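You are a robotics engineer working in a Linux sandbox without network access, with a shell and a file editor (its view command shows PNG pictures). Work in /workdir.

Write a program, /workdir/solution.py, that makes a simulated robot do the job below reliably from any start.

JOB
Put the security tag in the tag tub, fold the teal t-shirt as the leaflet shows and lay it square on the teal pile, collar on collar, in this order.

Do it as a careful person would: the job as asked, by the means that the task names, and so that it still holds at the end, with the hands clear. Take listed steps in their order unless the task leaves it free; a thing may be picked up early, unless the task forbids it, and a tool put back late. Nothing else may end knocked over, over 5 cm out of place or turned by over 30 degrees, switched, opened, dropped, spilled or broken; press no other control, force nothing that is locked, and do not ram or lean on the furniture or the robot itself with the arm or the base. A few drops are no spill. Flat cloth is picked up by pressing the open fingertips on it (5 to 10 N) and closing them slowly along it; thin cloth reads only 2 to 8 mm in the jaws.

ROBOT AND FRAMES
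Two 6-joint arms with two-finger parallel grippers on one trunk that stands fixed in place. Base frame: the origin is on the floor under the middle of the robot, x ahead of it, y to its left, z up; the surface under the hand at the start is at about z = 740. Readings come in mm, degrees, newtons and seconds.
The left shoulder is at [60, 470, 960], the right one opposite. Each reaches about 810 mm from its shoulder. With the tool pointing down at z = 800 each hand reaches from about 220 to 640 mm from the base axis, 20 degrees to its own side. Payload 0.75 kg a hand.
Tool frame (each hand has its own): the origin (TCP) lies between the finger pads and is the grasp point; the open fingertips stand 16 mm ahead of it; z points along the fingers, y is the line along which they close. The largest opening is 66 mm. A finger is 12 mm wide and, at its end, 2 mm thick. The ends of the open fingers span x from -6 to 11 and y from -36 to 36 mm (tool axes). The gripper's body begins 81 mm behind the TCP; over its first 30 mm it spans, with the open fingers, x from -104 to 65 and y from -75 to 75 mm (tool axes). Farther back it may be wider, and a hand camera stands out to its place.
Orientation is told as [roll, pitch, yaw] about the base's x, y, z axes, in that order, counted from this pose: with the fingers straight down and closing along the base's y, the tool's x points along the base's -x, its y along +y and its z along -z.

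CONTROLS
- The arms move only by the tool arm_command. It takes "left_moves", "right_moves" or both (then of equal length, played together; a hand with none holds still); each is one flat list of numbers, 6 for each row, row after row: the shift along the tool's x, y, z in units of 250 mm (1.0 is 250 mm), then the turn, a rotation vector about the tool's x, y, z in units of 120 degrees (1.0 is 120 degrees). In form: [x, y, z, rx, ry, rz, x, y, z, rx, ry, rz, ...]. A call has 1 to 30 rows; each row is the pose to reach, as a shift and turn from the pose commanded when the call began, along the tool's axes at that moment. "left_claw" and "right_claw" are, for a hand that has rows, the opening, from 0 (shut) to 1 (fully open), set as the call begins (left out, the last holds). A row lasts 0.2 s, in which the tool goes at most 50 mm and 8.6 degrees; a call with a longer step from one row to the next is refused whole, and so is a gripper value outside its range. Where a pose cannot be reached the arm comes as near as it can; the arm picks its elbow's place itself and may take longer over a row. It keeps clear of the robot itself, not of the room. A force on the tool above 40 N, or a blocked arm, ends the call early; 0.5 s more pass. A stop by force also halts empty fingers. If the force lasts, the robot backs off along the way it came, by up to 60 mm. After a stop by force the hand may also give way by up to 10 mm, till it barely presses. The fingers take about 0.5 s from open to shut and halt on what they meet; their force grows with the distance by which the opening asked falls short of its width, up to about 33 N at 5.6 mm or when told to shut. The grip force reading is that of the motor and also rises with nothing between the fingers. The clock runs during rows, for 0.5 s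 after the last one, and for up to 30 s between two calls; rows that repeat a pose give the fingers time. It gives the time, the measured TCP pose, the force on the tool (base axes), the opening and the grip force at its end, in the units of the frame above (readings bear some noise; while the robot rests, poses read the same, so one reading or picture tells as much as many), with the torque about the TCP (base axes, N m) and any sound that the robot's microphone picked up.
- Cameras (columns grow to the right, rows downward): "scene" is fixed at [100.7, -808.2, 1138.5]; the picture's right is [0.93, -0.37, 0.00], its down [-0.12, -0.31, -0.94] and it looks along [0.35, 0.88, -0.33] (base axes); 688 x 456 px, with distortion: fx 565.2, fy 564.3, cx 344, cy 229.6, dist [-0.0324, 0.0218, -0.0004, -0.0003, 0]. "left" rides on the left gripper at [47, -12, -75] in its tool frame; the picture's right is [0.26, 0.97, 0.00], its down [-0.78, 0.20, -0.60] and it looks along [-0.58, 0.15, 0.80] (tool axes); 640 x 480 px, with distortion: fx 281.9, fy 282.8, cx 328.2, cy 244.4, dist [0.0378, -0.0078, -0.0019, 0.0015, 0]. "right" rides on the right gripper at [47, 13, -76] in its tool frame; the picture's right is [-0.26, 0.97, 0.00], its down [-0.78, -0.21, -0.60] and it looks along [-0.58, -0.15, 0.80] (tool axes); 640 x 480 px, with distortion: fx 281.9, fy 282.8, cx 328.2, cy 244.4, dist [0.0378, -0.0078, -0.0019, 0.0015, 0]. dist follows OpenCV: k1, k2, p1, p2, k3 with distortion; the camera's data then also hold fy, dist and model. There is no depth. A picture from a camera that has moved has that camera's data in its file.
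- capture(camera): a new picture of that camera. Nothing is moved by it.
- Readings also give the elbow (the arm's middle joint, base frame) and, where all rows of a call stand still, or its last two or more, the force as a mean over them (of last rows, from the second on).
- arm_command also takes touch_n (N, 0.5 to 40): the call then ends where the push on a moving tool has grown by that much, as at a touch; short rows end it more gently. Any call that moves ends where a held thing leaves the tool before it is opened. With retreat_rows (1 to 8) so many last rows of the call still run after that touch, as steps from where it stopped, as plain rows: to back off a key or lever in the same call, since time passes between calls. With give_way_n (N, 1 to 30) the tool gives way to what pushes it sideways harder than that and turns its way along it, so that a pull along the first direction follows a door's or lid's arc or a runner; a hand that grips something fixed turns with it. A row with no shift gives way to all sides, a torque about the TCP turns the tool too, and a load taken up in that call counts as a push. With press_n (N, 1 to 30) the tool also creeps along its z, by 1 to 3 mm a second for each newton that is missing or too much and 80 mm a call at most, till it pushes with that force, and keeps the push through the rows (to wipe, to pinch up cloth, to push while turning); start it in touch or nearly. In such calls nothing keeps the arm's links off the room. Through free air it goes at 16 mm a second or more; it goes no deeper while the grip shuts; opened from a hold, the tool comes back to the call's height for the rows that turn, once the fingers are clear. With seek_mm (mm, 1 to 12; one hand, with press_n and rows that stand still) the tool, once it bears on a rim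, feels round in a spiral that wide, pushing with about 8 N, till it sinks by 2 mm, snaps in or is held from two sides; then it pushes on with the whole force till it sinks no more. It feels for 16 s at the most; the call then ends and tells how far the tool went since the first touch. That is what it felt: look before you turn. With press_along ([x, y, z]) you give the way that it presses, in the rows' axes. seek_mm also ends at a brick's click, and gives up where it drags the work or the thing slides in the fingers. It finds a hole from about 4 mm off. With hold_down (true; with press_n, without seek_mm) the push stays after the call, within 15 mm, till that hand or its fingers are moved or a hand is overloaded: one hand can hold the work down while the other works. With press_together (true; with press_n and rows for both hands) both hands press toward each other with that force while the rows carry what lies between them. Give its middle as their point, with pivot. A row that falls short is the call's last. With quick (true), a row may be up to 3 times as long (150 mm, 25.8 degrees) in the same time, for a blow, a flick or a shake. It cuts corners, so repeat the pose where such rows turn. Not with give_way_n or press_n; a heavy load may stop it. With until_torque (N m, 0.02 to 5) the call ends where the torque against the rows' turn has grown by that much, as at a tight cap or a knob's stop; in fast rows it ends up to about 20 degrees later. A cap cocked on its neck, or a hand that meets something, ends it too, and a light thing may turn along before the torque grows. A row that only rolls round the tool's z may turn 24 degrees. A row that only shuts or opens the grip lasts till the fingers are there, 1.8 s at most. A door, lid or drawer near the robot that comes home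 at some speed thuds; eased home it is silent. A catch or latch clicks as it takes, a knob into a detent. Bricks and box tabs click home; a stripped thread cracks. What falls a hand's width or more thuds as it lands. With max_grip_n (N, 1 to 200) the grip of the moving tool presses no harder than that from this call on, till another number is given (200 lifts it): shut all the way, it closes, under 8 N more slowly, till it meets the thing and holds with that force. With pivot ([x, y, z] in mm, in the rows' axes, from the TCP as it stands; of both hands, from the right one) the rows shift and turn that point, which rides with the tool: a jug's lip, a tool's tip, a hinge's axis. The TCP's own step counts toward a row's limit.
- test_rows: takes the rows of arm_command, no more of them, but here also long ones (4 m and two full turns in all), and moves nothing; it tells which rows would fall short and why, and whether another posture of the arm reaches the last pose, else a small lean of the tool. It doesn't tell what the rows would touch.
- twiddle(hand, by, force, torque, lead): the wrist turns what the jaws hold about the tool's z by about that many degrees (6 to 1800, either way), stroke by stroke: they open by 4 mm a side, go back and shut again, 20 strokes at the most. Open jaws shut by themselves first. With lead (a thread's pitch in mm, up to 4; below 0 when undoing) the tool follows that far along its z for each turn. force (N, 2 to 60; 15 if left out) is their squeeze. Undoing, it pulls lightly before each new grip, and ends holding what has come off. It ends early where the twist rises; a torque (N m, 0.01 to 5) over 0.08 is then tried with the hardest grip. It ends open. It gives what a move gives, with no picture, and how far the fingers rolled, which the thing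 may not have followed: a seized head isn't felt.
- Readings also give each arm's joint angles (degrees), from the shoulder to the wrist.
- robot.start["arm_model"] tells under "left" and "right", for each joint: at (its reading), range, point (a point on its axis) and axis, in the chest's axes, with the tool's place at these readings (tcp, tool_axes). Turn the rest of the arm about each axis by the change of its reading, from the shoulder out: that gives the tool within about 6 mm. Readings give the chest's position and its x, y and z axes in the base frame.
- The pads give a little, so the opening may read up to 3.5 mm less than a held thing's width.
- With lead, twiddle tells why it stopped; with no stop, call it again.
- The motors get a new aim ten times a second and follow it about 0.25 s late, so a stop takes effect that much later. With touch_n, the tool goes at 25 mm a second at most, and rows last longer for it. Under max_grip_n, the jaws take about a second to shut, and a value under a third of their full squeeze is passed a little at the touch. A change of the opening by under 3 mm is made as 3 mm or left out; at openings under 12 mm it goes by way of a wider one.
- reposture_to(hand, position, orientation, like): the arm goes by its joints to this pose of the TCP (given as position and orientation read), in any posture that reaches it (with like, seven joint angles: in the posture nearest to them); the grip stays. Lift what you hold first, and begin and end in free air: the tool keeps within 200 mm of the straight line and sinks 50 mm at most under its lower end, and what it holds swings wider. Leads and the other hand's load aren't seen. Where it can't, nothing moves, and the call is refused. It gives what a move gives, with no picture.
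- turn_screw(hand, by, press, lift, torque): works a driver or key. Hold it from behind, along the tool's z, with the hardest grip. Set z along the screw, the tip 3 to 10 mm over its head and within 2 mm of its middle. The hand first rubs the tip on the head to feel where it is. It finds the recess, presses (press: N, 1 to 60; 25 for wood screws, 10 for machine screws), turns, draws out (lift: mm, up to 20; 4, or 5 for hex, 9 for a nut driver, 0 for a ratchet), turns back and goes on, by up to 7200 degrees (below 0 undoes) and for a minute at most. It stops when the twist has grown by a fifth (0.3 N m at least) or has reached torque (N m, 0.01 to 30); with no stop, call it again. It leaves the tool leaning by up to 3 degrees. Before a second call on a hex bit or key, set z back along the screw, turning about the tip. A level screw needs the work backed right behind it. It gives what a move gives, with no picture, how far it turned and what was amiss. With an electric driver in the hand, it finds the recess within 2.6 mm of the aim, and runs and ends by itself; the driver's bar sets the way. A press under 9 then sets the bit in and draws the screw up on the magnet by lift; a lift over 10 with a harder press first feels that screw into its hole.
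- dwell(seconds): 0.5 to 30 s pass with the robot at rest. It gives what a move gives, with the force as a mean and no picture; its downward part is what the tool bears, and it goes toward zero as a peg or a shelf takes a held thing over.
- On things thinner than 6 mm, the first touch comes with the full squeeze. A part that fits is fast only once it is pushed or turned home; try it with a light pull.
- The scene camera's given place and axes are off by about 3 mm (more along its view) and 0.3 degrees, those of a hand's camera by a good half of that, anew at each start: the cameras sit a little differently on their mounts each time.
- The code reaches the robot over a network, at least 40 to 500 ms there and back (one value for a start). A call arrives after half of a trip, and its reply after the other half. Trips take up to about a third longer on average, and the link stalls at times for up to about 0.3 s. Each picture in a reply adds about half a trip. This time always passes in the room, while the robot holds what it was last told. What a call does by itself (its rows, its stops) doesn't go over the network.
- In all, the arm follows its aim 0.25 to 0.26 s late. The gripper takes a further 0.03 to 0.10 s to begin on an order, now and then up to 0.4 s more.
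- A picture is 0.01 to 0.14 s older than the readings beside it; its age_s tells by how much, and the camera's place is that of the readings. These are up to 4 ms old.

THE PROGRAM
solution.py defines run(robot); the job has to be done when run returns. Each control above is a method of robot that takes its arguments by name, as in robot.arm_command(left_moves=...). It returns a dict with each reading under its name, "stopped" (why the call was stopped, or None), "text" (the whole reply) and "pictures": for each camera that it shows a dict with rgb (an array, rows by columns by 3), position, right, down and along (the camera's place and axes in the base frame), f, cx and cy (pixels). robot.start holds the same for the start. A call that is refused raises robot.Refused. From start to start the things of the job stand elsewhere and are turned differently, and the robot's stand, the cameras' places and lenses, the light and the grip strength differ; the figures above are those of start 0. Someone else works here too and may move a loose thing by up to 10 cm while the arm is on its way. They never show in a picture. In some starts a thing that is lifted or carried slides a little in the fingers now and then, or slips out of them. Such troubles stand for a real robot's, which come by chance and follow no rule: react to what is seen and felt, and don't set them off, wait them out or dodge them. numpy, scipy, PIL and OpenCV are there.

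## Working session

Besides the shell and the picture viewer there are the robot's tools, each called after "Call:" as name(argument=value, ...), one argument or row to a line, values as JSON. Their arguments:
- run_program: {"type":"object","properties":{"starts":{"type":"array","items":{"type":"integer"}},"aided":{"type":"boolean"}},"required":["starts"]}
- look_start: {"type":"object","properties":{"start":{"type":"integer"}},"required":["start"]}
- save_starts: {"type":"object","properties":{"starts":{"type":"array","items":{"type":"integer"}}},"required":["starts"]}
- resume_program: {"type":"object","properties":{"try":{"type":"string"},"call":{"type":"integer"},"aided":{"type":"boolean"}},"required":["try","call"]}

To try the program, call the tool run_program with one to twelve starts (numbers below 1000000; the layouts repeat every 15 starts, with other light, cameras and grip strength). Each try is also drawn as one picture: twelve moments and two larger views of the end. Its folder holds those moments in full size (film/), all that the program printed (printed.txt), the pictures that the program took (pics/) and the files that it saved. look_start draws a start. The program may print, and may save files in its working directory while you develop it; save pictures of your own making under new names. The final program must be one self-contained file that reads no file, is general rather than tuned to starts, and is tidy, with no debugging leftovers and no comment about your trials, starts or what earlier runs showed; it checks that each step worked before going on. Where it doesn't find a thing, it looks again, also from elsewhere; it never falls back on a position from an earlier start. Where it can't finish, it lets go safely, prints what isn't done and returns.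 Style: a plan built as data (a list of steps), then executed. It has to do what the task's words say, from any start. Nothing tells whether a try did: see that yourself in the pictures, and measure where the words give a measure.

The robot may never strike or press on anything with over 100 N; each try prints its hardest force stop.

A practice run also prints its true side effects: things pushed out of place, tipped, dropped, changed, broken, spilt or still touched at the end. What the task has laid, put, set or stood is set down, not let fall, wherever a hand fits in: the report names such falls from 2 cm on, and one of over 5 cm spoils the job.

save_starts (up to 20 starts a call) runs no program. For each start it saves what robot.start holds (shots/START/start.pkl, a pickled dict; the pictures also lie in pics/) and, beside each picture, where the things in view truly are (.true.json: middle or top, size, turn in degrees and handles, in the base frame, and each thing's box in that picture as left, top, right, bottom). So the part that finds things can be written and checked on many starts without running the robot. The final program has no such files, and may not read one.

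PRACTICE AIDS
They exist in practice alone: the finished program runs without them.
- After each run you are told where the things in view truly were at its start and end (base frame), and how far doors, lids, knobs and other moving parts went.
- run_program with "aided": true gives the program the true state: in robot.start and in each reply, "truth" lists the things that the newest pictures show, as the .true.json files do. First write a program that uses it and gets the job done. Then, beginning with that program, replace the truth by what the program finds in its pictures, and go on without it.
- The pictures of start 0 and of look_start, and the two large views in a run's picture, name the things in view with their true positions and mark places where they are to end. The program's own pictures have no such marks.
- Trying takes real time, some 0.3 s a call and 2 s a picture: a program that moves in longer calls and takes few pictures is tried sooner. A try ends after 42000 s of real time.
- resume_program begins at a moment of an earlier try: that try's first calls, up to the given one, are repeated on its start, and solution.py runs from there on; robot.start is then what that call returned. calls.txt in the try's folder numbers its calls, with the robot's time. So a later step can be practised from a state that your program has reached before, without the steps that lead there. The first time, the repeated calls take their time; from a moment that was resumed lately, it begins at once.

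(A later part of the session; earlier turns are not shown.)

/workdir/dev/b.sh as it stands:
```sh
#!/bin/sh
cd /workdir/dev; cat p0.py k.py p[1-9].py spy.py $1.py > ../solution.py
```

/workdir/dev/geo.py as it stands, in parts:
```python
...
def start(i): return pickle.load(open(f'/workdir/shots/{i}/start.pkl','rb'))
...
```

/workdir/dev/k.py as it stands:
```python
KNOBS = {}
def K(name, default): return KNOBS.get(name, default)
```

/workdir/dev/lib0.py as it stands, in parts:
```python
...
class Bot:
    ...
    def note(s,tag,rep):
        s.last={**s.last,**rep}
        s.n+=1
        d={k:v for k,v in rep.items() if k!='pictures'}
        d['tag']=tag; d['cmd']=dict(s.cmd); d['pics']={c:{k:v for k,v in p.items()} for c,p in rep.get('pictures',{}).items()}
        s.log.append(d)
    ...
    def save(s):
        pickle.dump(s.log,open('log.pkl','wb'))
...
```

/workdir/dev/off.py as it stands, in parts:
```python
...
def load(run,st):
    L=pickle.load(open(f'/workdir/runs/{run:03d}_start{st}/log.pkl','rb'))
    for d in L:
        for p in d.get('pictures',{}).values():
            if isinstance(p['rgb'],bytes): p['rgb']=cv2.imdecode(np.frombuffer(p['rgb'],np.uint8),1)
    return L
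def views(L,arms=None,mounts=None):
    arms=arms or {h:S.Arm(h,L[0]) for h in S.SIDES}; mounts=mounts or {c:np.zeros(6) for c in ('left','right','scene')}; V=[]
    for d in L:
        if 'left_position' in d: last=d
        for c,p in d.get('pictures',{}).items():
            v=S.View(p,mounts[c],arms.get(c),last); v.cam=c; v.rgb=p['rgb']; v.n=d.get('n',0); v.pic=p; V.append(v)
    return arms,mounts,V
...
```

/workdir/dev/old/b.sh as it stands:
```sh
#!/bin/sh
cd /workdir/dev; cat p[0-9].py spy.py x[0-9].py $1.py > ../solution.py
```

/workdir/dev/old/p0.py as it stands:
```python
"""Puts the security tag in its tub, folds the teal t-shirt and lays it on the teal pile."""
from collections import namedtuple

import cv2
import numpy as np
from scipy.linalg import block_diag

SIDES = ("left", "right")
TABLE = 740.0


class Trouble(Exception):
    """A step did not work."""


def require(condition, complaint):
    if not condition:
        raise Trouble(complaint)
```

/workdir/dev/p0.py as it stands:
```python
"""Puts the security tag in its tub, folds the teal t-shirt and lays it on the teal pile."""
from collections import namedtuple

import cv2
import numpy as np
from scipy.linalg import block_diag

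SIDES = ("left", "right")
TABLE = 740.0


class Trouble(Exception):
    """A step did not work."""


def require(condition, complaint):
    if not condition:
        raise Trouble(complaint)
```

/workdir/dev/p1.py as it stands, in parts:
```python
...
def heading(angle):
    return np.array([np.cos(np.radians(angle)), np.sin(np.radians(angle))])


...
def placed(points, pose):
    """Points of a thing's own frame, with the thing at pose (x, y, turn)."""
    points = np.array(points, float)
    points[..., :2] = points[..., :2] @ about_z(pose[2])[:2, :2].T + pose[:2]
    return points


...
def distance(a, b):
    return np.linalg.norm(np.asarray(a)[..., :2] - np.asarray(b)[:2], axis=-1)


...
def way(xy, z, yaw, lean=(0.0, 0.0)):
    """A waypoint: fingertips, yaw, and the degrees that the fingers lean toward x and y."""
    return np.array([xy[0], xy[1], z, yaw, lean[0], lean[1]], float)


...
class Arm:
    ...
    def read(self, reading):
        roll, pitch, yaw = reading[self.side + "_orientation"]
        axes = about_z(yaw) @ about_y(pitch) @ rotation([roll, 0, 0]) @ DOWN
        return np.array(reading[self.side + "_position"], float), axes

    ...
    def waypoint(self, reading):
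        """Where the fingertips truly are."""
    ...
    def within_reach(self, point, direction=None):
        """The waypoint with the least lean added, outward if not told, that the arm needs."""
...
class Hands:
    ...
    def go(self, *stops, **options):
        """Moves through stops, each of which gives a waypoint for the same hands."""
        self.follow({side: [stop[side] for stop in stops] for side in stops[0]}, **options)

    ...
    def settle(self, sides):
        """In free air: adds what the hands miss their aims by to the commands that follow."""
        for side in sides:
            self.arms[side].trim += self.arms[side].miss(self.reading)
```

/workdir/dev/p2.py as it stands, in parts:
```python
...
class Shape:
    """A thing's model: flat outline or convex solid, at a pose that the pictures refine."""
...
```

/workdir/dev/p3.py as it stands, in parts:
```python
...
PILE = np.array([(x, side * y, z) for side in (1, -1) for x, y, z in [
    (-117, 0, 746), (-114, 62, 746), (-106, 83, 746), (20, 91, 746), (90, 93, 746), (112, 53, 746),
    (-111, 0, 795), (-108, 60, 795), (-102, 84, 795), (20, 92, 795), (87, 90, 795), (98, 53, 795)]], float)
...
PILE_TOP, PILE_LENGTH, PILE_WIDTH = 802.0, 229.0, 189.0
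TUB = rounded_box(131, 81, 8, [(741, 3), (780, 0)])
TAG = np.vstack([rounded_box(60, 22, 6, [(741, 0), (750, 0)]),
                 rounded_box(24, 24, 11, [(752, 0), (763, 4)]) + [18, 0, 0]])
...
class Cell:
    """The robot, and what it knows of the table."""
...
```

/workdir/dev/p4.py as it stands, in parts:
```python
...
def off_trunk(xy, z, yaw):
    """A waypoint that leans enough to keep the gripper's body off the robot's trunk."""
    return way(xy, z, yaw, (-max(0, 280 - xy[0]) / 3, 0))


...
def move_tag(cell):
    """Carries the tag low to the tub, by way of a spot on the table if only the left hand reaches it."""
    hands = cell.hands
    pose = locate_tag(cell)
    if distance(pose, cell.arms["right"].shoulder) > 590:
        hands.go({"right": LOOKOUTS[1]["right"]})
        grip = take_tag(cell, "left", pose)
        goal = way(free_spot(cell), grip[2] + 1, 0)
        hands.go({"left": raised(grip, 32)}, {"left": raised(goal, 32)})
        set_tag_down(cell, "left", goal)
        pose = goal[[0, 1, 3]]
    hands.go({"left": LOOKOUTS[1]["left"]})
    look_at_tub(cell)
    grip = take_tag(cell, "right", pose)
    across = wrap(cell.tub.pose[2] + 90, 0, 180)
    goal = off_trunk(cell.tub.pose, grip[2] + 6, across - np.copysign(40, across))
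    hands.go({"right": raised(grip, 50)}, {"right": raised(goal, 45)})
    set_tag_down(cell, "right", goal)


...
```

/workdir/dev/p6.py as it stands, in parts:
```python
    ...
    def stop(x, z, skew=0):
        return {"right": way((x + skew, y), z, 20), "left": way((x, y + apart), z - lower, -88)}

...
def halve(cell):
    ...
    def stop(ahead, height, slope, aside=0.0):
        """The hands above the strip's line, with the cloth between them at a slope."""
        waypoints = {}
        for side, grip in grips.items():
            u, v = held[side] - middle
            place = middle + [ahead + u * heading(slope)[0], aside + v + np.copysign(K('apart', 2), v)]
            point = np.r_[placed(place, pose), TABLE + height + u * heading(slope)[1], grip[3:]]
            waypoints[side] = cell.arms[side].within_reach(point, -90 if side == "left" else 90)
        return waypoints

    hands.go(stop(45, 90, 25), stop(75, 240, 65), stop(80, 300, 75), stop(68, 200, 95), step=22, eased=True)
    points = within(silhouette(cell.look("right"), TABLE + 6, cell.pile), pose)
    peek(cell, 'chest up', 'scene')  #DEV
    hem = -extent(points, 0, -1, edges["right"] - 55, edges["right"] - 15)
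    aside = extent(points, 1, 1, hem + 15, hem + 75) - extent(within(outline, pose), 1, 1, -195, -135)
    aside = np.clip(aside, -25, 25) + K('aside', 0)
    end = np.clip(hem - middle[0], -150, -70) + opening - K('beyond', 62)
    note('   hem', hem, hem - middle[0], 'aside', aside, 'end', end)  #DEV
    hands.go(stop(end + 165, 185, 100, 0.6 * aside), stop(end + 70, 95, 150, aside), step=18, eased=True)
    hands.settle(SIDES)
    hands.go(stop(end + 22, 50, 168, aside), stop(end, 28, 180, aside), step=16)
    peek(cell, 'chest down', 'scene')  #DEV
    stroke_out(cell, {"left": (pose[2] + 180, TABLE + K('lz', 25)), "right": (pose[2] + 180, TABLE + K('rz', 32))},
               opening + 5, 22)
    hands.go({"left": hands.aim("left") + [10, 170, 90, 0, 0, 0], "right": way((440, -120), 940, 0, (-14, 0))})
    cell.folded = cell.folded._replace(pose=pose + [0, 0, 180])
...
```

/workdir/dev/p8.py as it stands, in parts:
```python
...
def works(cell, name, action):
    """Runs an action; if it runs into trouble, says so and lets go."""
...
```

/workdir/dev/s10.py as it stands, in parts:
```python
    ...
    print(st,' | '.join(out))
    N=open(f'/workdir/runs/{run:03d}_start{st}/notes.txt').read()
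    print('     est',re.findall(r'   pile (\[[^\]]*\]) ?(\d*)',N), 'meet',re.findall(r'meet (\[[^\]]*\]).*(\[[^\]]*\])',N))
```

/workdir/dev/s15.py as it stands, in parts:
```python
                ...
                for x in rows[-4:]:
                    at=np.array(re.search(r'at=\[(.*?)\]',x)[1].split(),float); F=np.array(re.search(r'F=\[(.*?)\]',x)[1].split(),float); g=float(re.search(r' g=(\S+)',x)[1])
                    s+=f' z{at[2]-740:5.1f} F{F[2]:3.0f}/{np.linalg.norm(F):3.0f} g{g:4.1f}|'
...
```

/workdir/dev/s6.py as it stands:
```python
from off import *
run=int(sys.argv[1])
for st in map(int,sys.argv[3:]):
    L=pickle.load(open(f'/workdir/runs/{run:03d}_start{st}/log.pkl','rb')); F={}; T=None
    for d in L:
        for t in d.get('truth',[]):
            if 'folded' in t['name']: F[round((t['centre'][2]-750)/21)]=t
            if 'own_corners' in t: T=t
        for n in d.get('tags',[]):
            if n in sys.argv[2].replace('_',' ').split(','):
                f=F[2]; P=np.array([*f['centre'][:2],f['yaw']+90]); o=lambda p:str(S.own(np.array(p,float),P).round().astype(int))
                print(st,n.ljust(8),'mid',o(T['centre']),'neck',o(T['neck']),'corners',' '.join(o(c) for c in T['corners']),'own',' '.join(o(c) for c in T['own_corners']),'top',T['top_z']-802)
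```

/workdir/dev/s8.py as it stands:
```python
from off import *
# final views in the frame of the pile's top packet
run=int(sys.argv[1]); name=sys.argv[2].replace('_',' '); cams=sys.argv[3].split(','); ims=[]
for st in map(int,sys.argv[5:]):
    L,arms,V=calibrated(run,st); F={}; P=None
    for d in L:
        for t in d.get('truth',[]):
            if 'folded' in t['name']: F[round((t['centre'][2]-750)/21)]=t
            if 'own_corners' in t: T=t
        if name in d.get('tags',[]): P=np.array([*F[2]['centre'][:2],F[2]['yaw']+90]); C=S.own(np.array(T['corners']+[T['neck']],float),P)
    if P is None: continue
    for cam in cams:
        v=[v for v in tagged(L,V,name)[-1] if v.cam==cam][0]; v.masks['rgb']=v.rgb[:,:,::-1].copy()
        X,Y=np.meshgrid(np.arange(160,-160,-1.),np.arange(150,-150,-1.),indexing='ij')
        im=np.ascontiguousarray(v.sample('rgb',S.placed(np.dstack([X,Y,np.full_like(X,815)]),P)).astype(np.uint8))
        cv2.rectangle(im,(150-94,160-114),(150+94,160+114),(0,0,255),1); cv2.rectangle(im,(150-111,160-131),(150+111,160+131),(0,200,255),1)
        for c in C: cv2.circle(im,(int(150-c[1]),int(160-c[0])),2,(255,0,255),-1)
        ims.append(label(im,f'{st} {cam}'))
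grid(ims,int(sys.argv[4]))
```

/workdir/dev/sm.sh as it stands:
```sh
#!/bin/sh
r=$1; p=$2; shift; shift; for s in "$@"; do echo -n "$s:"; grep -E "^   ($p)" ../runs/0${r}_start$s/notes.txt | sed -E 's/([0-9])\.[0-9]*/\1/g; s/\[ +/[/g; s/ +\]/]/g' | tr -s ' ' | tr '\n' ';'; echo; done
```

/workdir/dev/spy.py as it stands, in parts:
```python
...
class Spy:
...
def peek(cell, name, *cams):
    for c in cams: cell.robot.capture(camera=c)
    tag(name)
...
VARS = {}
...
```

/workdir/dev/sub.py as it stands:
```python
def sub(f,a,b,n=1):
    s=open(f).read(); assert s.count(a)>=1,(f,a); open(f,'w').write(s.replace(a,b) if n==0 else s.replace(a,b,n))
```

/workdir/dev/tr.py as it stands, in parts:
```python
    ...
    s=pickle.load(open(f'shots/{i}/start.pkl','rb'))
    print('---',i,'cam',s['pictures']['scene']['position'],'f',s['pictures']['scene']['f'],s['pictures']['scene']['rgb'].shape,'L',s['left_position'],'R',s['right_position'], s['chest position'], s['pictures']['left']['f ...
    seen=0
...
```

```bash
cd /workdir/dev; cat > /tmp/e.py <<'E'
from sub import sub
sub('p4.py','''    goal = off_trunk(cell.tub.pose, grip[2] + 6, across - np.copysign(40, across))
''','''    goal = off_trunk(cell.tub.pose, grip[2] + 7, across - np.copysign(45, across))
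    goal[:3] += goal[4] * np.array([0.25, 0, -0.4])  # leaning fingers need more room at the far rim
''')
sub('p6.py','''    hands.go(stop(45, 90, 25), stop(75, 240, 65), stop(80, 300, 75), stop(68, 200, 95), step=22, eased=True)
''','''    # The strip is drawn along till the right hand can reach over its hem.
    far = max(ahead for ahead in range(0, 200, 4)
              if distance(placed(held["left"] + (ahead, 0), pose), cell.arms["left"].shoulder) < 735)
    hands.go(stop(0.4 * far, 70, 20), stop(far, K('high', 215), 55), step=20, eased=True)
    peek(cell, 'drawn', 'scene')  #DEV
    hands.go(stop(far - 85, 195, 95), step=18, eased=True)
''')
sub('p6.py','np.clip(hem - middle[0], -150, -70)','np.clip(hem - middle[0], far - 315, far - 220)')
sub('p6.py',"hem, hem - middle[0], 'aside'","hem, far, hem - middle[0] - far, 'aside'")
E
PYTHONPATH=. python3 /tmp/e.py
cat > e14.py <<'E'
for ks, sv, h in (((8, 0), 122, 200), ((7, 3, 13, 1), 116, 200), ((11, 10, 6, 12), 116, 225), ((5, 14), 110, 200)):
    for k in ks: VARS[k] = dict(sv=sv, nsh=sv - 7.5 - 174, farsh=82, high=h)
E
./b.sh e14; sed -n 1,200p fake.py | cut -c1-220 | head -60; V=lying timeout 550 python3 fake.py 15 7 2>&1 | tail -18
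```

```text
"""kinematic stand-in for dry runs"""
import sys,pickle,numpy as np,importlib.util,os,time
sys.path.insert(0,'/workdir/dev'); import off; S=off.S
from scipy.spatial.transform import Rotation as Rot
class Fake:
    class Refused(Exception): pass
    def __init__(s,st):
        s.n=st; s.start=pickle.load(open(f'/workdir/shots/{st}/start.pkl','rb')); s.start['truth']=off.truth(st); s.pics=s.start['pictures']
        s.st={k:v for k,v in s.start.items() if k not in('pictures',)}; s.st.update(stopped=None,text=''); s.arms={h:S.Arm(h,s.start) for h in S.SIDES}; s.bad=set()
    def say(s,*a):
        key=a[:2]+(len(S.LOG),)
        if key not in s.bad: s.bad.add(key); print('  call',len(S.LOG),*a)
    def arm_command(s,**kw):
        starts={h:a.command for h,a in s.arms.items()}
        for h,a in s.arms.items():
            if h+'_moves' not in kw: continue
            rows=np.array(kw[h+'_moves']).reshape(-1,6); p0,R0=a.command; lp,lR=p0,R0
            for r in rows:
                p=p0+R0@r[:3]*250; R=R0@S.rotation(r[3:]*120)
                d,t=np.linalg.norm(p-lp),np.linalg.norm(S.rotation_vector(R@lR.T))
                if d>50 or t>8.6: s.say('STEP',h,d,t,p)
                q=a.joints(p,R)
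                if q[1]>81 or q[4]>125 or q[4]<12 or abs(q[3])>95 or q[2]<16 or abs(q[5])>172: s.say('JOINT',h,q.round(),p.round())
                for c in [[x,y,z] for x in(-35,35) for y in(-75,75) for z in(-81,-111)]+[[x,y,z] for x in(-110,65) for y in(-26,26) for z in(-75,-150)]:
                    w=p+R@c
                    if w[2]<745 or (w[0]<185 and w[2]<840): s.say('BODY',h,w.round(),p.round())
                lp,lR=p,R
            a.command=(p,R); p,R=a.pose(a.joints(p,R)-S.JOINT_FRICTION*s.H().arms[h].play)
            s.st[h+'_position']=list(p); s.st[h+'_orientation']=list(Rot.from_matrix(R@S.DOWN).as_euler('xyz',degrees=True))
            if h+'_claw' in kw: s.st[h+'_grip_width']=max(3.5 if s.st['time']>45 else 20,kw[h+'_claw']*66)
        s.gap(kw,starts)
        s.st['time']+=len(rows)*.2+.8
        return dict(s.st)
    def gap(s,kw,starts):
        box=lambda x,y,z: np.array([[a,b,c] for a in np.linspace(*x,5) for b in np.linspace(*y,5) for c in np.linspace(*z,4)])
        B=np.vstack([box((-35,35),(-75,75),(-81,-111)),box((-112,-35),(-26,26),(-90,-160)),box((35,65),(-25,25),(-70,-115)),box((-30,30),(-30,30),(-111,-230))])
        n=max(len(kw.get(h+'_moves',[]))//6 for h in S.SIDES); best=999
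        for i in range(n):
            W=[]
            for h in S.SIDES:
                r=np.array(kw[h+'_moves']).reshape(-1,6)[i] if h+'_moves' in kw else np.zeros(6); p0,R0=starts[h]; W.append(p0+R0@r[:3]*250+B@(R0@S.rotation(r[3:]*120)).T)
            D=np.linalg.norm(W[0][:,None]-W[1],axis=2)
            if D.min()<best: best=D.min(); k=np.unravel_index(D.argmin(),D.shape)
        if best<8 and len(S.LOG)>8: s.say('GAP',round(best),[('rail','blob','knob','wrist')[j//100] for j in k],W[0][k[0]].round())
        if n==30: s.say('LONG','')
    def H(s): return S.LOG[0]['spy'].hands
    def capture(s,camera): return dict(text="",pictures={})
if __name__=='__main__':
    import inspect
    init=S.Spy.__init__
    def i2(s,r): init(s,r); S.LOG[0]['spy']=s
    S.Spy.__init__=i2; S.Spy.save=lambda s:None
    os.makedirs('/tmp/fk',exist_ok=True); os.chdir('/tmp/fk'); run=int(sys.argv[1])
    for st in map(int,sys.argv[2:]):
        L=off.load(run,st); seen={}
        def look(cell,*cams):
            if 'V' not in seen: seen['V']=off.views(L,cell.arms,cell.mounts)[2]
            V=seen['V']; names=[f.function for f in inspect.stack()]; T=lambda n,i=0:[v for v in off.tagged(L,V,n)[i] if v.cam in cams] if off.tagged(L,V,n) else []
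            order=lambda vs:sorted(vs,key=lambda v:cams.index(v.cam))
            if 'survey' in names: seen['k']=seen.get('k',1)+2; return V[seen['k']:seen['k']+2]
  call 28 GAP 2 ['blob', 'blob'] [376.  -9. 844.]
  call 29 GAP 6 ['blob', 'blob'] [375.  -8. 944.]
  call 30 GAP 2 ['blob', 'blob'] [ 401.  293. 1123.]
  call 36 LONG 
  call 61 BODY left [180. -37. 833.] [279. -71. 747.]
  call 62 BODY left [180. -37. 829.] [279. -71. 743.]
  call 63 BODY left [180. -37. 829.] [279. -71. 743.]
Done.
7 cpu 9.4 119 t=261.6 w=
   lying [352.4  -4.2 -92.5] 100 15.387557616218373 9.68066704930601
   lying [352.5  -4.2 -92.5] 100 15.395613201682238 9.729110842651437
   lying [352.5  -4.2 -92.5] 100 15.395627170401553 9.729446932727853
   lying [352.5  -4.2 -92.5] 100 15.395627253459907 9.729449306046092
```

Call:
run_program(
  starts=[0,1,3,5,6,7,8,10,11,12,13,14],
  aided=true,
)

```text
start 0: the program ran to its end; ended at 321 s after 165 calls; force stops 0; side effects: none; picture: runs/019_start0/film.png
truly, at the start (base frame, mm): security tag middle [411.0, 321.0, 751.0], turned -129.0 degrees; tag tub top [371.0, -288.0, 744.0], turned -61.0 degrees; teal t-shirt middle [501.0, 142.0, 744.0], its own corners (two of the hem, then the upper outer ends) [[294.0, 305.0, 745.0], [593.0, 162.0, 747.0], [618.0, -115.0, 743.0], [543.0, 382.0, 741.0]], the middle of its top edge [666.0, 147.0, 742.0], 75% lying open; tag tub middle [371.0, -288.0, 760.0], turned -61.0 degrees; folded teal t-shirt middle [610.0, -310.0, 792.0], turned -62.0 degrees; folded teal t-shirt middle [612.0, -307.0, 771.0], turned -61.0 degrees; folded teal t-shirt middle [611.0, -316.0, 750.0], turned -64.0 degrees
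truly, at the end (base frame, mm): security tag middle [374.0, -290.0, 755.0], turned 168.0 degrees; teal t-shirt middle [599.0, -312.0, 816.0], its own corners (two of the hem, then the upper outer ends) [[639.0, -251.0, 815.0], [671.0, -305.0, 809.0], [666.0, -354.0, 811.0], [642.0, -317.0, 832.0]], the middle of its top edge [706.0, -257.0, 803.0], 30% lying open; folded teal t-shirt middle [607.0, -310.0, 792.0], turned -64.0 degrees; folded teal t-shirt middle [610.0, -311.0, 771.0], turned -63.0 degrees; folded teal t-shirt middle [608.0, -313.0, 750.0], turned -64.0 degrees; tag tub middle [371.0, -288.0, 760.0], turned -61.0 degrees
Done.

start 1: the program ran to its end; ended at 350 s after 166 calls; force stops 0; side effects: none; picture: runs/019_start1/film.png
truly, at the start (base frame, mm): security tag middle [270.0, 297.0, 751.0], turned 86.0 degrees; tag tub top [343.0, -331.0, 744.0], turned -99.0 degrees; teal t-shirt middle [430.0, 76.0, 744.0], its own corners (two of the hem, then the upper outer ends) [[225.0, 241.0, 746.0], [522.0, 95.0, 747.0], [544.0, -182.0, 743.0], [474.0, 316.0, 741.0]], the middle of its top edge [596.0, 79.0, 742.0], 75% lying open; tag tub middle [343.0, -331.0, 760.0], turned -99.0 degrees; folded teal t-shirt middle [566.0, -370.0, 792.0], turned -75.0 degrees; folded teal t-shirt middle [571.0, -362.0, 771.0], turned -74.0 degrees; folded teal t-shirt middle [568.0, -368.0, 750.0], turned -76.0 degrees; folding leaflet middle [762.0, -4.0, 873.0], turned -89.0 degrees
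truly, at the end (base frame, mm): security tag middle [347.0, -330.0, 755.0], turned -143.0 degrees; teal t-shirt middle [566.0, -367.0, 816.0], its own corners (two of the hem, then the upper outer ends) [[611.0, -332.0, 815.0], [648.0, -399.0, 817.0], [632.0, -411.0, 816.0], [589.0, -305.0, 811.0]], the middle of its top edge [683.0, -335.0, 803.0], 30% lying open; folded teal t-shirt middle [571.0, -367.0, 792.0], turned -77.0 degrees; folded teal t-shirt middle [575.0, -360.0, 771.0], turned -75.0 degrees; folded teal t-shirt middle [572.0, -360.0, 750.0], turned -77.0 degrees; tag tub middle [343.0, -331.0, 760.0], turned -99.0 degrees
Done.

start 3: the program ran to its end; ended at 290 s after 158 calls; force stops 0; side effects: none; picture: runs/019_start3/film.png
truly, at the start (base frame, mm): security tag middle [327.0, 425.0, 751.0], turned 36.0 degrees; tag tub top [269.0, -329.0, 744.0], turned -92.0 degrees; teal t-shirt middle [442.0, 114.0, 744.0], its own corners (two of the hem, then the upper outer ends) [[229.0, 269.0, 746.0], [533.0, 138.0, 747.0], [569.0, -137.0, 743.0], [474.0, 356.0, 741.0]], the middle of its top edge [607.0, 126.0, 742.0], 75% lying open; tag tub middle [269.0, -329.0, 760.0], turned -92.0 degrees; folded teal t-shirt middle [500.0, -337.0, 792.0], turned -68.0 degrees
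truly, at the end (base frame, mm): security tag middle [261.0, -331.0, 755.0], turned 48.0 degrees; tag tub top [269.0, -329.0, 744.0], turned -92.0 degrees; teal t-shirt middle [499.0, -339.0, 816.0], its own corners (two of the hem, then the upper outer ends) [[548.0, -303.0, 815.0], [570.0, -353.0, 813.0], [555.0, -369.0, 811.0], [538.0, -357.0, 833.0]], the middle of its top edge [615.0, -302.0, 804.0], 29% lying open; folded teal t-shirt middle [507.0, -332.0, 792.0], turned -71.0 degrees; folded teal t-shirt middle [509.0, -330.0, 771.0], turned -69.0 degrees; folded teal t-shirt middle [506.0, -331.0, 750.0], turned -70.0 degrees; tag tub middle [269.0, -329.0, 760.0], turned -92.0 degrees
Done.

start 5: the program ran to its end; ended at 343 s after 159 calls; force stops 0; side effects: none; picture: runs/019_start5/film.png
truly, at the start (base frame, mm): security tag middle [388.0, 349.0, 751.0], turned -172.0 degrees; tag tub top [242.0, -412.0, 744.0], turned -84.0 degrees; teal t-shirt middle [414.0, 80.0, 744.0], its own corners (two of the hem, then the upper outer ends) [[212.0, 250.0, 746.0], [506.0, 97.0, 747.0], [522.0, -181.0, 743.0], [463.0, 318.0, 741.0]], the middle of its top edge [579.0, 79.0, 742.0], 75% lying open; folded teal t-shirt middle [447.0, -402.0, 792.0], turned -76.0 degrees; folded teal t-shirt middle [452.0, -393.0, 771.0], turned -75.0 degrees; folded teal t-shirt middle [449.0, -399.0, 750.0], turned -77.0 degrees; tag tub middle [242.0, -412.0, 760.0], turned -84.0 degrees; folding leaflet middle [738.0, -92.0, 873.0], turned -89.0 degrees
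truly, at the end (base frame, mm): security tag middle [244.0, -414.0, 755.0], turned 143.0 degrees; tag tub top [242.0, -412.0, 744.0], turned -84.0 degrees; teal t-shirt middle [453.0, -404.0, 814.0], its own corners (two of the hem, then the upper outer ends) [[523.0, -353.0, 809.0], [534.0, -449.0, 808.0], [520.0, -387.0, 808.0], [531.0, -423.0, 814.0]], the middle of its top edge [570.0, -386.0, 804.0], 30% lying open; folded teal t-shirt middle [459.0, -396.0, 792.0], turned -79.0 degrees; folded teal t-shirt middle [464.0, -389.0, 771.0], turned -77.0 degrees; folded teal t-shirt middle [460.0, -390.0, 750.0], turned -79.0 degrees; tag tub middle [242.0, -412.0, 760.0], turned -84.0 degrees
Done.

start 6: the program ran to its end; ended at 275 s after 165 calls; force stops 0; side effects: none; picture: runs/019_start6/film.png
truly, at the start (base frame, mm): security tag middle [329.0, 346.0, 751.0], turned -101.0 degrees; tag tub top [282.0, -323.0, 744.0], turned -103.0 degrees; teal t-shirt middle [478.0, 105.0, 744.0], its own corners (two of the hem, then the upper outer ends) [[244.0, 227.0, 746.0], [564.0, 141.0, 747.0], [640.0, -126.0, 743.0], [474.0, 349.0, 741.0]], the middle of its top edge [639.0, 140.0, 742.0], 75% lying open; tag tub middle [282.0, -323.0, 760.0], turned -103.0 degrees; folded teal t-shirt middle [491.0, -322.0, 792.0], turned -93.0 degrees; folded teal t-shirt middle [497.0, -319.0, 771.0], turned -92.0 degrees; folded teal t-shirt middle [491.0, -327.0, 750.0], turned -94.0 degrees
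truly, at the end (base frame, mm): security tag middle [277.0, -324.0, 755.0], turned 31.0 degrees; tag tub top [282.0, -323.0, 744.0], turned -103.0 degrees; teal t-shirt middle [480.0, -326.0, 815.0], its own corners (two of the hem, then the upper outer ends) [[546.0, -293.0, 814.0], [538.0, -372.0, 812.0], [520.0, -385.0, 811.0], [557.0, -344.0, 808.0]], the middle of its top edge [596.0, -347.0, 797.0], 31% lying open; folded teal t-shirt middle [480.0, -324.0, 792.0], turned -97.0 degrees; folded teal t-shirt middle [485.0, -327.0, 771.0], turned -96.0 degrees; folded teal t-shirt middle [482.0, -327.0, 750.0], turned -96.0 degrees; tag tub middle [282.0, -323.0, 760.0], turned -103.0 degrees
Done.

start 7: the program ran to its end; ended at 305 s after 162 calls; force stops 0; side effects: none; picture: runs/019_start7/film.png
truly, at the start (base frame, mm): security tag middle [335.0, 352.0, 751.0], turned 105.0 degrees; tag tub top [326.0, -330.0, 744.0], turned -89.0 degrees; teal t-shirt middle [489.0, 132.0, 744.0], its own corners (two of the hem, then the upper outer ends) [[277.0, 289.0, 746.0], [581.0, 155.0, 747.0], [613.0, -121.0, 742.0], [524.0, 374.0, 741.0]], the middle of its top edge [654.0, 142.0, 742.0], 75% lying open; tag tub middle [326.0, -330.0, 760.0], turned -89.0 degrees; folded teal t-shirt middle [558.0, -319.0, 792.0], turned -107.0 degrees; folded teal t-shirt middle [563.0, -319.0, 771.0], turned -106.0 degrees; folded teal t-shirt middle [556.0, -321.0, 750.0], turned -109.0 degrees
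truly, at the end (base frame, mm): security tag middle [328.0, -336.0, 755.0], turned 137.0 degrees; tag tub top [326.0, -330.0, 744.0], turned -89.0 degrees; teal t-shirt middle [565.0, -315.0, 814.0], its own corners (two of the hem, then the upper outer ends) [[613.0, -318.0, 815.0], [622.0, -377.0, 811.0], [599.0, -359.0, 812.0], [648.0, -321.0, 803.0]], the middle of its top edge [668.0, -374.0, 801.0], 31% lying open; folded teal t-shirt middle [565.0, -316.0, 792.0], turned -106.0 degrees; folded teal t-shirt middle [570.0, -320.0, 771.0], turned -105.0 degrees; folded teal t-shirt middle [566.0, -316.0, 750.0], turned -102.0 degrees; tag tub middle [326.0, -330.0, 760.0], turned -89.0 degrees
Done.

start 8: the program ran to its end; ended at 263 s after 158 calls; force stops 0; side effects: none; picture: runs/019_start8/film.png
truly, at the start (base frame, mm): security tag middle [323.0, 376.0, 751.0], turned -35.0 degrees; tag tub top [300.0, -336.0, 744.0], turned -99.0 degrees; teal t-shirt middle [462.0, 107.0, 744.0], its own corners (two of the hem, then the upper outer ends) [[244.0, 255.0, 745.0], [553.0, 133.0, 747.0], [597.0, -142.0, 743.0], [487.0, 349.0, 741.0]], the middle of its top edge [627.0, 123.0, 742.0], 75% lying open; tag tub middle [300.0, -336.0, 760.0], turned -99.0 degrees; folded teal t-shirt middle [545.0, -309.0, 792.0], turned -88.0 degrees
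truly, at the end (base frame, mm): security tag middle [295.0, -339.0, 755.0], turned 37.0 degrees; tag tub top [300.0, -336.0, 744.0], turned -99.0 degrees; teal t-shirt middle [531.0, -301.0, 816.0], its own corners (two of the hem, then the upper outer ends) [[595.0, -286.0, 812.0], [606.0, -337.0, 812.0], [567.0, -344.0, 811.0], [603.0, -321.0, 824.0]], the middle of its top edge [651.0, -309.0, 802.0], 29% lying open; folded teal t-shirt middle [535.0, -302.0, 792.0], turned -92.0 degrees; folded teal t-shirt middle [540.0, -301.0, 771.0], turned -91.0 degrees; folded teal t-shirt middle [537.0, -300.0, 750.0], turned -91.0 degrees; tag tub middle [300.0, -336.0, 760.0], turned -99.0 degrees
Done.

start 10: the program ran to its end; ended at 313 s after 181 calls; force stops 0; side effects: none; picture: runs/019_start10/film.png
truly, at the start (base frame, mm): security tag middle [419.0, 319.0, 751.0], turned -7.0 degrees; tag tub top [305.0, -334.0, 744.0], turned -117.0 degrees; teal t-shirt middle [434.0, -29.0, 744.0], its own corners (two of the hem, then the upper outer ends) [[224.0, 129.0, 746.0], [526.0, -6.0, 747.0], [557.0, -283.0, 743.0], [470.0, 212.0, 741.0]], the middle of its top edge [600.0, -20.0, 742.0], 75% lying open; tag tub middle [305.0, -334.0, 760.0], turned -117.0 degrees; folded teal t-shirt middle [526.0, -467.0, 792.0], turned -96.0 degrees; folded teal t-shirt middle [532.0, -466.0, 771.0], turned -94.0 degrees; folded teal t-shirt middle [525.0, -474.0, 750.0], turned -97.0 degrees
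truly, at the end (base frame, mm): security tag middle [301.0, -333.0, 755.0], turned 18.0 degrees; teal t-shirt middle [519.0, -470.0, 816.0], its own corners (two of the hem, then the upper outer ends) [[583.0, -460.0, 819.0], [599.0, -516.0, 812.0], [570.0, -490.0, 807.0], [544.0, -513.0, 825.0]], the middle of its top edge [626.0, -483.0, 807.0], 27% lying open; folded teal t-shirt middle [528.0, -465.0, 792.0], turned -98.0 degrees; folded teal t-shirt middle [533.0, -471.0, 771.0], turned -97.0 degrees; folded teal t-shirt middle [530.0, -472.0, 750.0], turned -98.0 degrees; tag tub middle [305.0, -334.0, 760.0], turned -117.0 degrees
put the security tag in the tub: the fingers missed the tag
put the security tag in the tub: the tag is not in the tub
Done.

start 11: the program ran to its end; ended at 313 s after 167 calls; force stops 0; side effects: none; picture: runs/019_start11/film.png
truly, at the start (base frame, mm): security tag middle [233.0, 430.0, 751.0], turned 63.0 degrees; tag tub top [236.0, -293.0, 744.0], turned -90.0 degrees; teal t-shirt middle [433.0, 118.0, 744.0], its own corners (two of the hem, then the upper outer ends) [[203.0, 247.0, 744.0], [521.0, 152.0, 747.0], [585.0, -119.0, 743.0], [439.0, 362.0, 741.0]], the middle of its top edge [596.0, 147.0, 742.0], 75% lying open; tag tub middle [236.0, -293.0, 760.0], turned -90.0 degrees; folded teal t-shirt middle [433.0, -312.0, 792.0], turned -90.0 degrees; folded teal t-shirt middle [441.0, -307.0, 771.0], turned -89.0 degrees; folded teal t-shirt middle [433.0, -315.0, 750.0], turned -92.0 degrees
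truly, at the end (base frame, mm): security tag middle [234.0, -294.0, 755.0], turned -129.0 degrees; tag tub top [236.0, -293.0, 744.0], turned -90.0 degrees; teal t-shirt middle [424.0, -308.0, 815.0], its own corners (two of the hem, then the upper outer ends) [[492.0, -278.0, 816.0], [503.0, -330.0, 813.0], [469.0, -345.0, 811.0], [490.0, -325.0, 824.0]], the middle of its top edge [536.0, -320.0, 806.0], 29% lying open; folded teal t-shirt middle [435.0, -314.0, 792.0], turned -93.0 degrees; folded teal t-shirt middle [440.0, -311.0, 771.0], turned -91.0 degrees; folded teal t-shirt middle [436.0, -313.0, 750.0], turned -93.0 degrees; tag tub middle [236.0, -293.0, 760.0], turned -90.0 degrees
Done.

start 12: the program ran to its end; ended at 317 s after 166 calls; force stops 0; side effects: none; picture: runs/019_start12/film.png
truly, at the start (base frame, mm): security tag middle [410.0, 323.0, 751.0], turned 26.0 degrees; tag tub top [264.0, -344.0, 744.0], turned -95.0 degrees; teal t-shirt middle [431.0, 1.0, 744.0], its own corners (two of the hem, then the upper outer ends) [[221.0, 162.0, 745.0], [522.0, 23.0, 747.0], [551.0, -254.0, 743.0], [469.0, 242.0, 741.0]], the middle of its top edge [596.0, 8.0, 742.0], 75% lying open; tag tub middle [264.0, -344.0, 760.0], turned -95.0 degrees; folded teal t-shirt middle [482.0, -482.0, 792.0], turned -73.0 degrees; folded teal t-shirt middle [486.0, -475.0, 771.0], turned -72.0 degrees
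truly, at the end (base frame, mm): security tag middle [256.0, -347.0, 755.0], turned 45.0 degrees; tag tub top [264.0, -344.0, 744.0], turned -95.0 degrees; teal t-shirt middle [470.0, -488.0, 814.0], its own corners (two of the hem, then the upper outer ends) [[511.0, -441.0, 813.0], [556.0, -515.0, 809.0], [550.0, -471.0, 803.0], [542.0, -475.0, 813.0]], the middle of its top edge [584.0, -450.0, 804.0], 33% lying open; folded teal t-shirt middle [477.0, -484.0, 792.0], turned -76.0 degrees; folded teal t-shirt middle [481.0, -479.0, 771.0], turned -74.0 degrees; folded teal t-shirt middle [478.0, -479.0, 750.0], turned -76.0 degrees; tag tub middle [264.0, -344.0, 760.0], turned -95.0 degrees
Done.

start 13: the program ran to its end; ended at 343 s after 166 calls; force stops 0; side effects: none; picture: runs/019_start13/film.png
truly, at the start (base frame, mm): security tag middle [369.0, 287.0, 751.0], turned -70.0 degrees; teal t-shirt middle [419.0, 25.0, 744.0], its own corners (two of the hem, then the upper outer ends) [[209.0, 185.0, 746.0], [510.0, 47.0, 747.0], [539.0, -230.0, 743.0], [457.0, 266.0, 741.0]], the middle of its top edge [584.0, 33.0, 742.0], 76% lying open; folded teal t-shirt middle [460.0, -386.0, 792.0], turned -95.0 degrees; folded teal t-shirt middle [465.0, -384.0, 771.0], turned -94.0 degrees; folded teal t-shirt middle [459.0, -392.0, 750.0], turned -97.0 degrees; tag tub middle [227.0, -449.0, 760.0], turned -94.0 degrees; folding leaflet middle [766.0, 49.0, 873.0], turned -94.0 degrees
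truly, at the end (base frame, mm): security tag middle [215.0, -453.0, 755.0], turned 50.0 degrees; tag tub top [227.0, -449.0, 744.0], turned -94.0 degrees; teal t-shirt middle [456.0, -393.0, 815.0], its own corners (two of the hem, then the upper outer ends) [[522.0, -384.0, 813.0], [524.0, -448.0, 811.0], [507.0, -475.0, 815.0], [521.0, -424.0, 821.0]], the middle of its top edge [573.0, -405.0, 804.0], 30% lying open; folded teal t-shirt middle [466.0, -391.0, 792.0], turned -99.0 degrees; folded teal t-shirt middle [471.0, -394.0, 771.0], turned -97.0 degrees; folded teal t-shirt middle [467.0, -396.0, 750.0], turned -98.0 degrees; tag tub middle [227.0, -449.0, 760.0], turned -94.0 degrees
Done.

start 14: the program ran to its end; ended at 343 s after 167 calls; force stops 0; side effects: none; picture: runs/019_start14/film.png
truly, at the start (base frame, mm): security tag middle [354.0, 405.0, 751.0], turned -120.0 degrees; tag tub top [256.0, -289.0, 744.0], turned -67.0 degrees; teal t-shirt middle [443.0, 178.0, 744.0], its own corners (two of the hem, then the upper outer ends) [[223.0, 324.0, 746.0], [533.0, 205.0, 747.0], [580.0, -69.0, 743.0], [465.0, 421.0, 741.0]], the middle of its top edge [608.0, 196.0, 742.0], 75% lying open; folding leaflet middle [742.0, 157.0, 873.0], turned -97.0 degrees; tag tub middle [256.0, -289.0, 760.0], turned -67.0 degrees; folded teal t-shirt middle [476.0, -328.0, 792.0], turned -98.0 degrees; folded teal t-shirt middle [482.0, -329.0, 771.0], turned -96.0 degrees
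truly, at the end (base frame, mm): security tag middle [252.0, -291.0, 755.0], turned -25.0 degrees; teal t-shirt middle [464.0, -331.0, 815.0], its own corners (two of the hem, then the upper outer ends) [[535.0, -305.0, 816.0], [532.0, -403.0, 806.0], [500.0, -330.0, 810.0], [535.0, -366.0, 811.0]], the middle of its top edge [575.0, -370.0, 804.0], 31% lying open; folded teal t-shirt middle [473.0, -335.0, 792.0], turned -100.0 degrees; folded teal t-shirt middle [478.0, -340.0, 771.0], turned -99.0 degrees; folded teal t-shirt middle [475.0, -341.0, 750.0], turned -100.0 degrees; tag tub middle [256.0, -289.0, 760.0], turned -67.0 degrees; folding leaflet middle [742.0, 157.0, 873.0], turned -97.0 degrees
Done.
```

```bash
cd /workdir/dev; S="0 8 7 3 13 1 11 10 6 12 5 14"; python3 s6.py 19 ov_laid $S; ./sm.sh 19 "strip|hem|overhang" $S; python3 s8.py 19 ov_laid right 4 $S
```

```text
0 ov laid  mid [-8  1] neck [113   4] corners [117 -87] [ 96 105] [-115   84] [-98 -87] own [55 39] [ 60 -24] [ 35 -65] [ 29 -22] top 36.0
8 ov laid  mid [-4  1] neck [116  -2] corners [116 -89] [112  84] [-113   80] [-109  -80] own [59 20] [ 73 -31] [ 35 -41] [ 69 -15] top 36.0
7 ov laid  mid [-1  1] neck [114 -29] corners [  99 -116] [106 106] [-104   87] [-108  -79] own [46 12] [ 71 -44] [ 44 -33] [81 17] top 34.0
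3 ov laid  mid [-10  -5] neck [112 -11] corners [103 -98] [103  88] [-109   83] [-113  -89] own [49 12] [ 52 -43] [ 33 -52] [ 21 -36] top 36.0
13 ov laid  mid [-10  -3] neck [108   1] corners [106 -92] [ 93 100] [-114   79] [-110  -91] own [54 15] [ 66 -47] [ 54 -77] [ 59 -25] top 32.0
1 ov laid  mid [-5  0] neck [116   6] corners [108 -82] [ 96 107] [-112   87] [-100  -91] own [46 25] [ 68 -48] [ 50 -57] [32 57] top 35.0
11 ov laid  mid [-11   4] neck [101  -2] corners [102 -87] [ 85 112] [-116   95] [-108  -89] own [55 38] [ 69 -14] [ 35 -30] [55 -9] top 34.0
10 ov laid  mid [-8 -5] neck [100  -4] corners [  97 -106] [91 93] [-105   88] [-103  -90] own [54 13] [ 77 -40] [ 46 -18] [ 22 -44] top 37.0
6 ov laid  mid [ 0 -2] neck [119  -9] corners [115 -99] [108  98] [-107   88] [-103  -84] own [62 40] [ 65 -40] [ 48 -55] [79 -9] top 35.0
12 ov laid  mid [-6 -2] neck [112   6] corners [ 106 -116] [ 91 101] [-114   92] [-105  -98] own [44 33] [ 70 -50] [75 -6] [65 -8] top 31.0
5 ov laid  mid [-7 -6] neck [111 -11] corners [  76 -121] [100  85] [-109   80] [-114  -83] own [71 30] [ 64 -66] [61 -2] [ 65 -40] top 34.0
14 ov laid  mid [-9  2] neck [108 -18] corners [101 -99] [105  97] [-112   87] [-114  -84] own [57 40] [ 70 -57] [26 10] [ 67 -19] top 33.0
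0: strip [347 120 -94] 420 [182 176]; hem 87 172 -279 aside -4 end -123; overhang [1 10 3 -2] 912;
8: strip [338 102 -97] 426 [174 161]; hem 80 160 -278 aside -0 end -134; overhang [5 5 2 5] 912;
7: strip [341 105 -97] 427 [173 164]; hem 74 160 -284 aside -12 end -140; overhang [1 14 5 15] 848;
3: strip [339 112 -97] 423 [176 163]; hem 90 172 -275 aside -5 end -119; overhang [0 -0 2 7] 832;
13: strip [345 109 -95] 422 [178 170]; hem 70 160 -281 aside -17 end -137; overhang [-3 7 3 5] 832;
1: strip [349 113 -94] 426 [186 179]; hem 65 160 -289 aside -6 end -145; overhang [4 8 3 2] 416;
11: strip [344 115 -95] 423 [185 172]; hem 96 164 -264 aside -7 end -116; overhang [-7 13 3 0] 880;
10: strip [347 119 -92] 422 [181 171]; hem 96 160 -260 aside -3 end -116; overhang [-5 -1 1 12] 880;
6: strip [349 116 -94] 422 [180 168]; hem 109 168 -252 aside -10 end -100; overhang [2 10 1 10] 800;
12: strip [347 101 -96] 424 [189 180]; hem 84 160 -268 aside 0 end -124; overhang [1 12 3 20] 544;
5: strip [339 109 -95] 423 [178 162]; hem 65 148 -282 aside -13 end -150; overhang [0 -2 3 23] 880;
14: strip [341 108 -97] 422 [183 169]; hem 71 164 -286 aside -13 end -138; overhang [-0 9 2 8] 928;
```

View /workdir/dev/z.png

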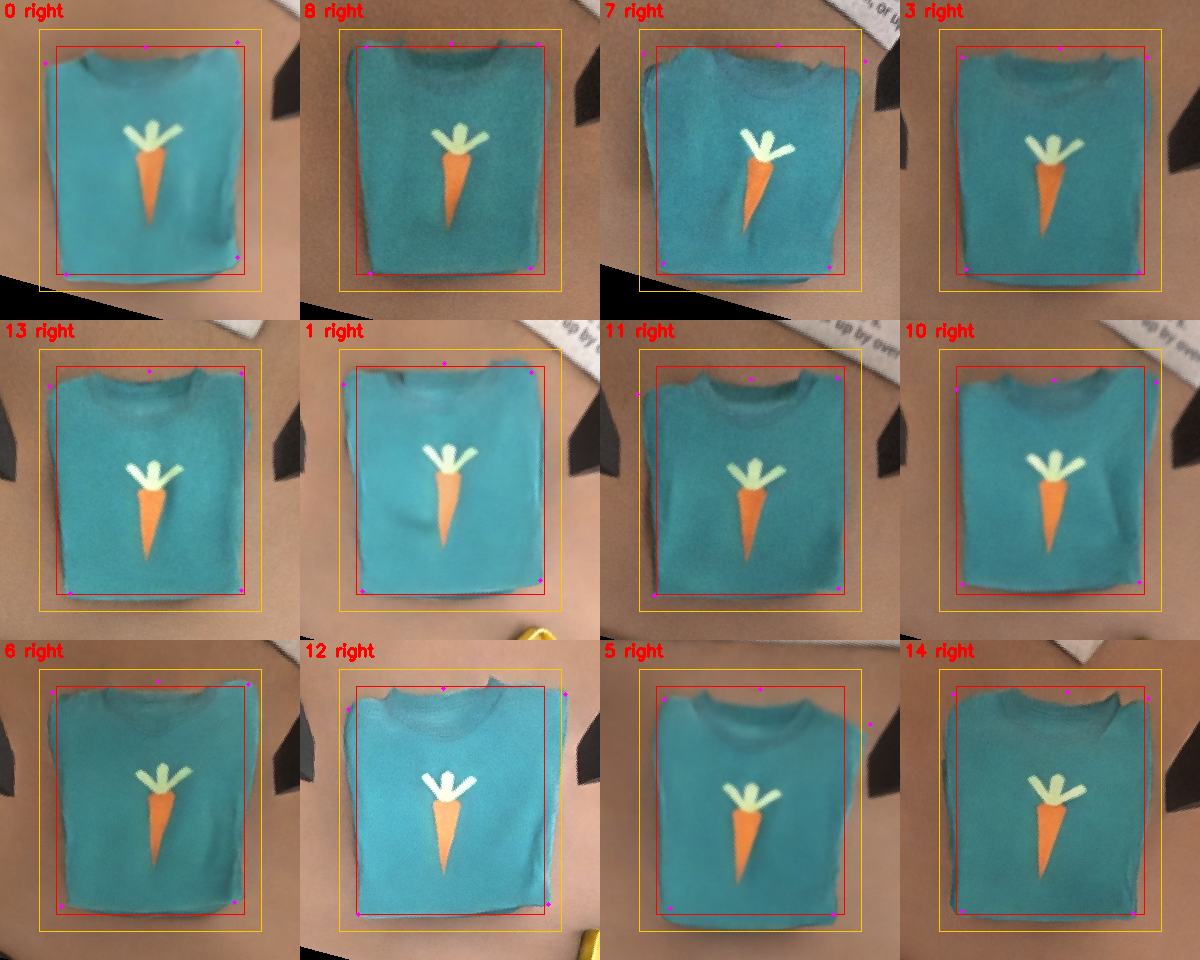

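```bash
cd /workdir/dev; cp p?.py old/; for s in 5 7 12; do grep -B5 "#### ov laid" ../runs/019_start$s/notes.txt | cut -c1-60 | head -2|tail -1; done; sed -n '1,3p;128,134p' ../runs/019_start5/calls.txt | cut -c1-120
cat > mk.py <<'E'
"""state for resumed tries: mk.py RUN TAG STARTS -> st.py"""
from off import *
import re
run=int(sys.argv[1]); name=sys.argv[2].replace('_',' '); D={}
for st in map(int,sys.argv[3:]):
    L=pickle.load(open(f'/workdir/runs/{run:03d}_start{st}/log.pkl','rb')); o={}
    for d in L:
        for h in S.SIDES:
            if h+'_dbg' in d: o[h]=d[h+'_dbg']['offsets'].round(3).tolist()
        if d['call']=='arm_command': n=d['n']; key=np.round(d['right_position']+d['left_position'] if isinstance(d['left_position'],list) else np.r_[d['right_position'],d['left_position']],1).tolist()
        if name in d.get('tags',[]): break
    T=open(f'/workdir/runs/{run:03d}_start{st}/notes.txt').read().split('#### '+name)[0]
    g=lambda p,i=-1:[float(x) for x in re.findall(r'\n   '+p+r' \[(.*?)\]',T)[i].split()]
    D[st]=dict(key=key,off=o,pile=g('pile'),home=g('meet',0),tub=g('tub')); print(st,n)
open('st.py','w').write('STATES = '+repr(D)+'\n')
E
python3 mk.py 19 ov_laid 5 7 12
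cat > r0.py <<'E'
def resumed(robot):
    cell = Cell(robot); robot.hands = cell.hands; key = np.r_[robot.start['right_position'], robot.start['left_position']]
    k = min(STATES, key=lambda k: np.abs(STATES[k]['key'] - key).sum()); s = STATES[k]; note('STATE', k)
    for h, a in cell.arms.items(): a.offsets[:] = s['off'][h]; a.aim = a.waypoint(robot.start)
    cell.pile = Shape('teal', PILE, np.array(s['pile'])); cell.tub = Shape('yellow', TUB, np.array(s['tub'])); cell.home = np.array(s['home']); cell.laid = True
    return cell
def run(robot):
    robot.start.setdefault('pictures', {}); robot = Spy(robot)
    try: trial(resumed(robot))
    finally: robot.save()
E
cat > r10.py <<'E'
def pat(cell, depth, z, lean, ahead=72, opening=40):
    hands, pose = cell.hands, cell.pile.pose
    def stop(half, z):
        return {side: cell.arms[side].within_reach(way(placed((ahead, sign * half), pose), z, pose[2] - 90, lean * heading(pose[2] - 90 * sign))) for side, sign in zip(SIDES, (1, -1))}
    hands.go(stop(145, PILE_TOP + 120), stop(145, z + 10), opening=opening); hands.settle(SIDES)
    hands.go(stop(135, z), stop(depth, z), step=10)
    peek(cell, 'pat', 'left', 'right', 'scene')
    hands.go(stop(135, z), stop(145, PILE_TOP + 120), step=25)
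def trial(cell):
    works(cell, 'a', see_shirt_on_pile)
    for depth in (94, 82):
        pat(cell, depth, 801, 12); works(cell, 'a', see_shirt_on_pile)
E
cat st.py r0.py r10.py > e15.py; ./b.sh e15
```

```text
129 capture {'camera': 'left'}
132 capture {'camera': 'left'}
136 capture {'camera': 'left'}
1 2.0 s arm_command
2 2.4 s capture
3 3.0 s capture
128 291.1 s arm_command
129 291.5 s capture
130 292.2 s capture
131 292.8 s capture
132 295.8 s arm_command
133 298.8 s arm_command
134 300.6 s arm_command
5 128
7 131
12 135
```

Call:
resume_program(
  try="019_start5",
  call=128,
  aided=true,
)

```text
start 5: the program ran to its end; ended at 328 s after 24 calls; force stops 0; side effects: wj pile was pushed out of place; picture: runs/020_start5/film.png
truly, at the start (base frame, mm): security tag middle [388.0, 349.0, 751.0], turned -172.0 degrees; tag tub top [242.0, -412.0, 744.0], turned -84.0 degrees; teal t-shirt middle [414.0, 80.0, 744.0], its own corners (two of the hem, then the upper outer ends) [[212.0, 250.0, 746.0], [506.0, 97.0, 747.0], [522.0, -181.0, 743.0], [463.0, 318.0, 741.0]], the middle of its top edge [579.0, 79.0, 742.0], 75% lying open; folded teal t-shirt middle [447.0, -402.0, 792.0], turned -76.0 degrees; folded teal t-shirt middle [452.0, -393.0, 771.0], turned -75.0 degrees; folded teal t-shirt middle [449.0, -399.0, 750.0], turned -77.0 degrees; tag tub middle [242.0, -412.0, 760.0], turned -84.0 degrees; folding leaflet middle [738.0, -92.0, 873.0], turned -89.0 degrees
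truly, at the end (base frame, mm): security tag middle [244.0, -414.0, 755.0], turned 143.0 degrees; tag tub top [242.0, -412.0, 744.0], turned -84.0 degrees; teal t-shirt middle [411.0, -108.0, 815.0], its own corners (two of the hem, then the upper outer ends) [[487.0, -66.0, 809.0], [484.0, -154.0, 811.0], [480.0, -98.0, 809.0], [485.0, -134.0, 814.0]], the middle of its top edge [529.0, -104.0, 804.0], 29% lying open; folded teal t-shirt middle [417.0, -100.0, 792.0], turned -87.0 degrees; folded teal t-shirt middle [425.0, -100.0, 771.0], turned -88.0 degrees; folded teal t-shirt middle [419.0, -106.0, 750.0], turned -89.0 degrees
```

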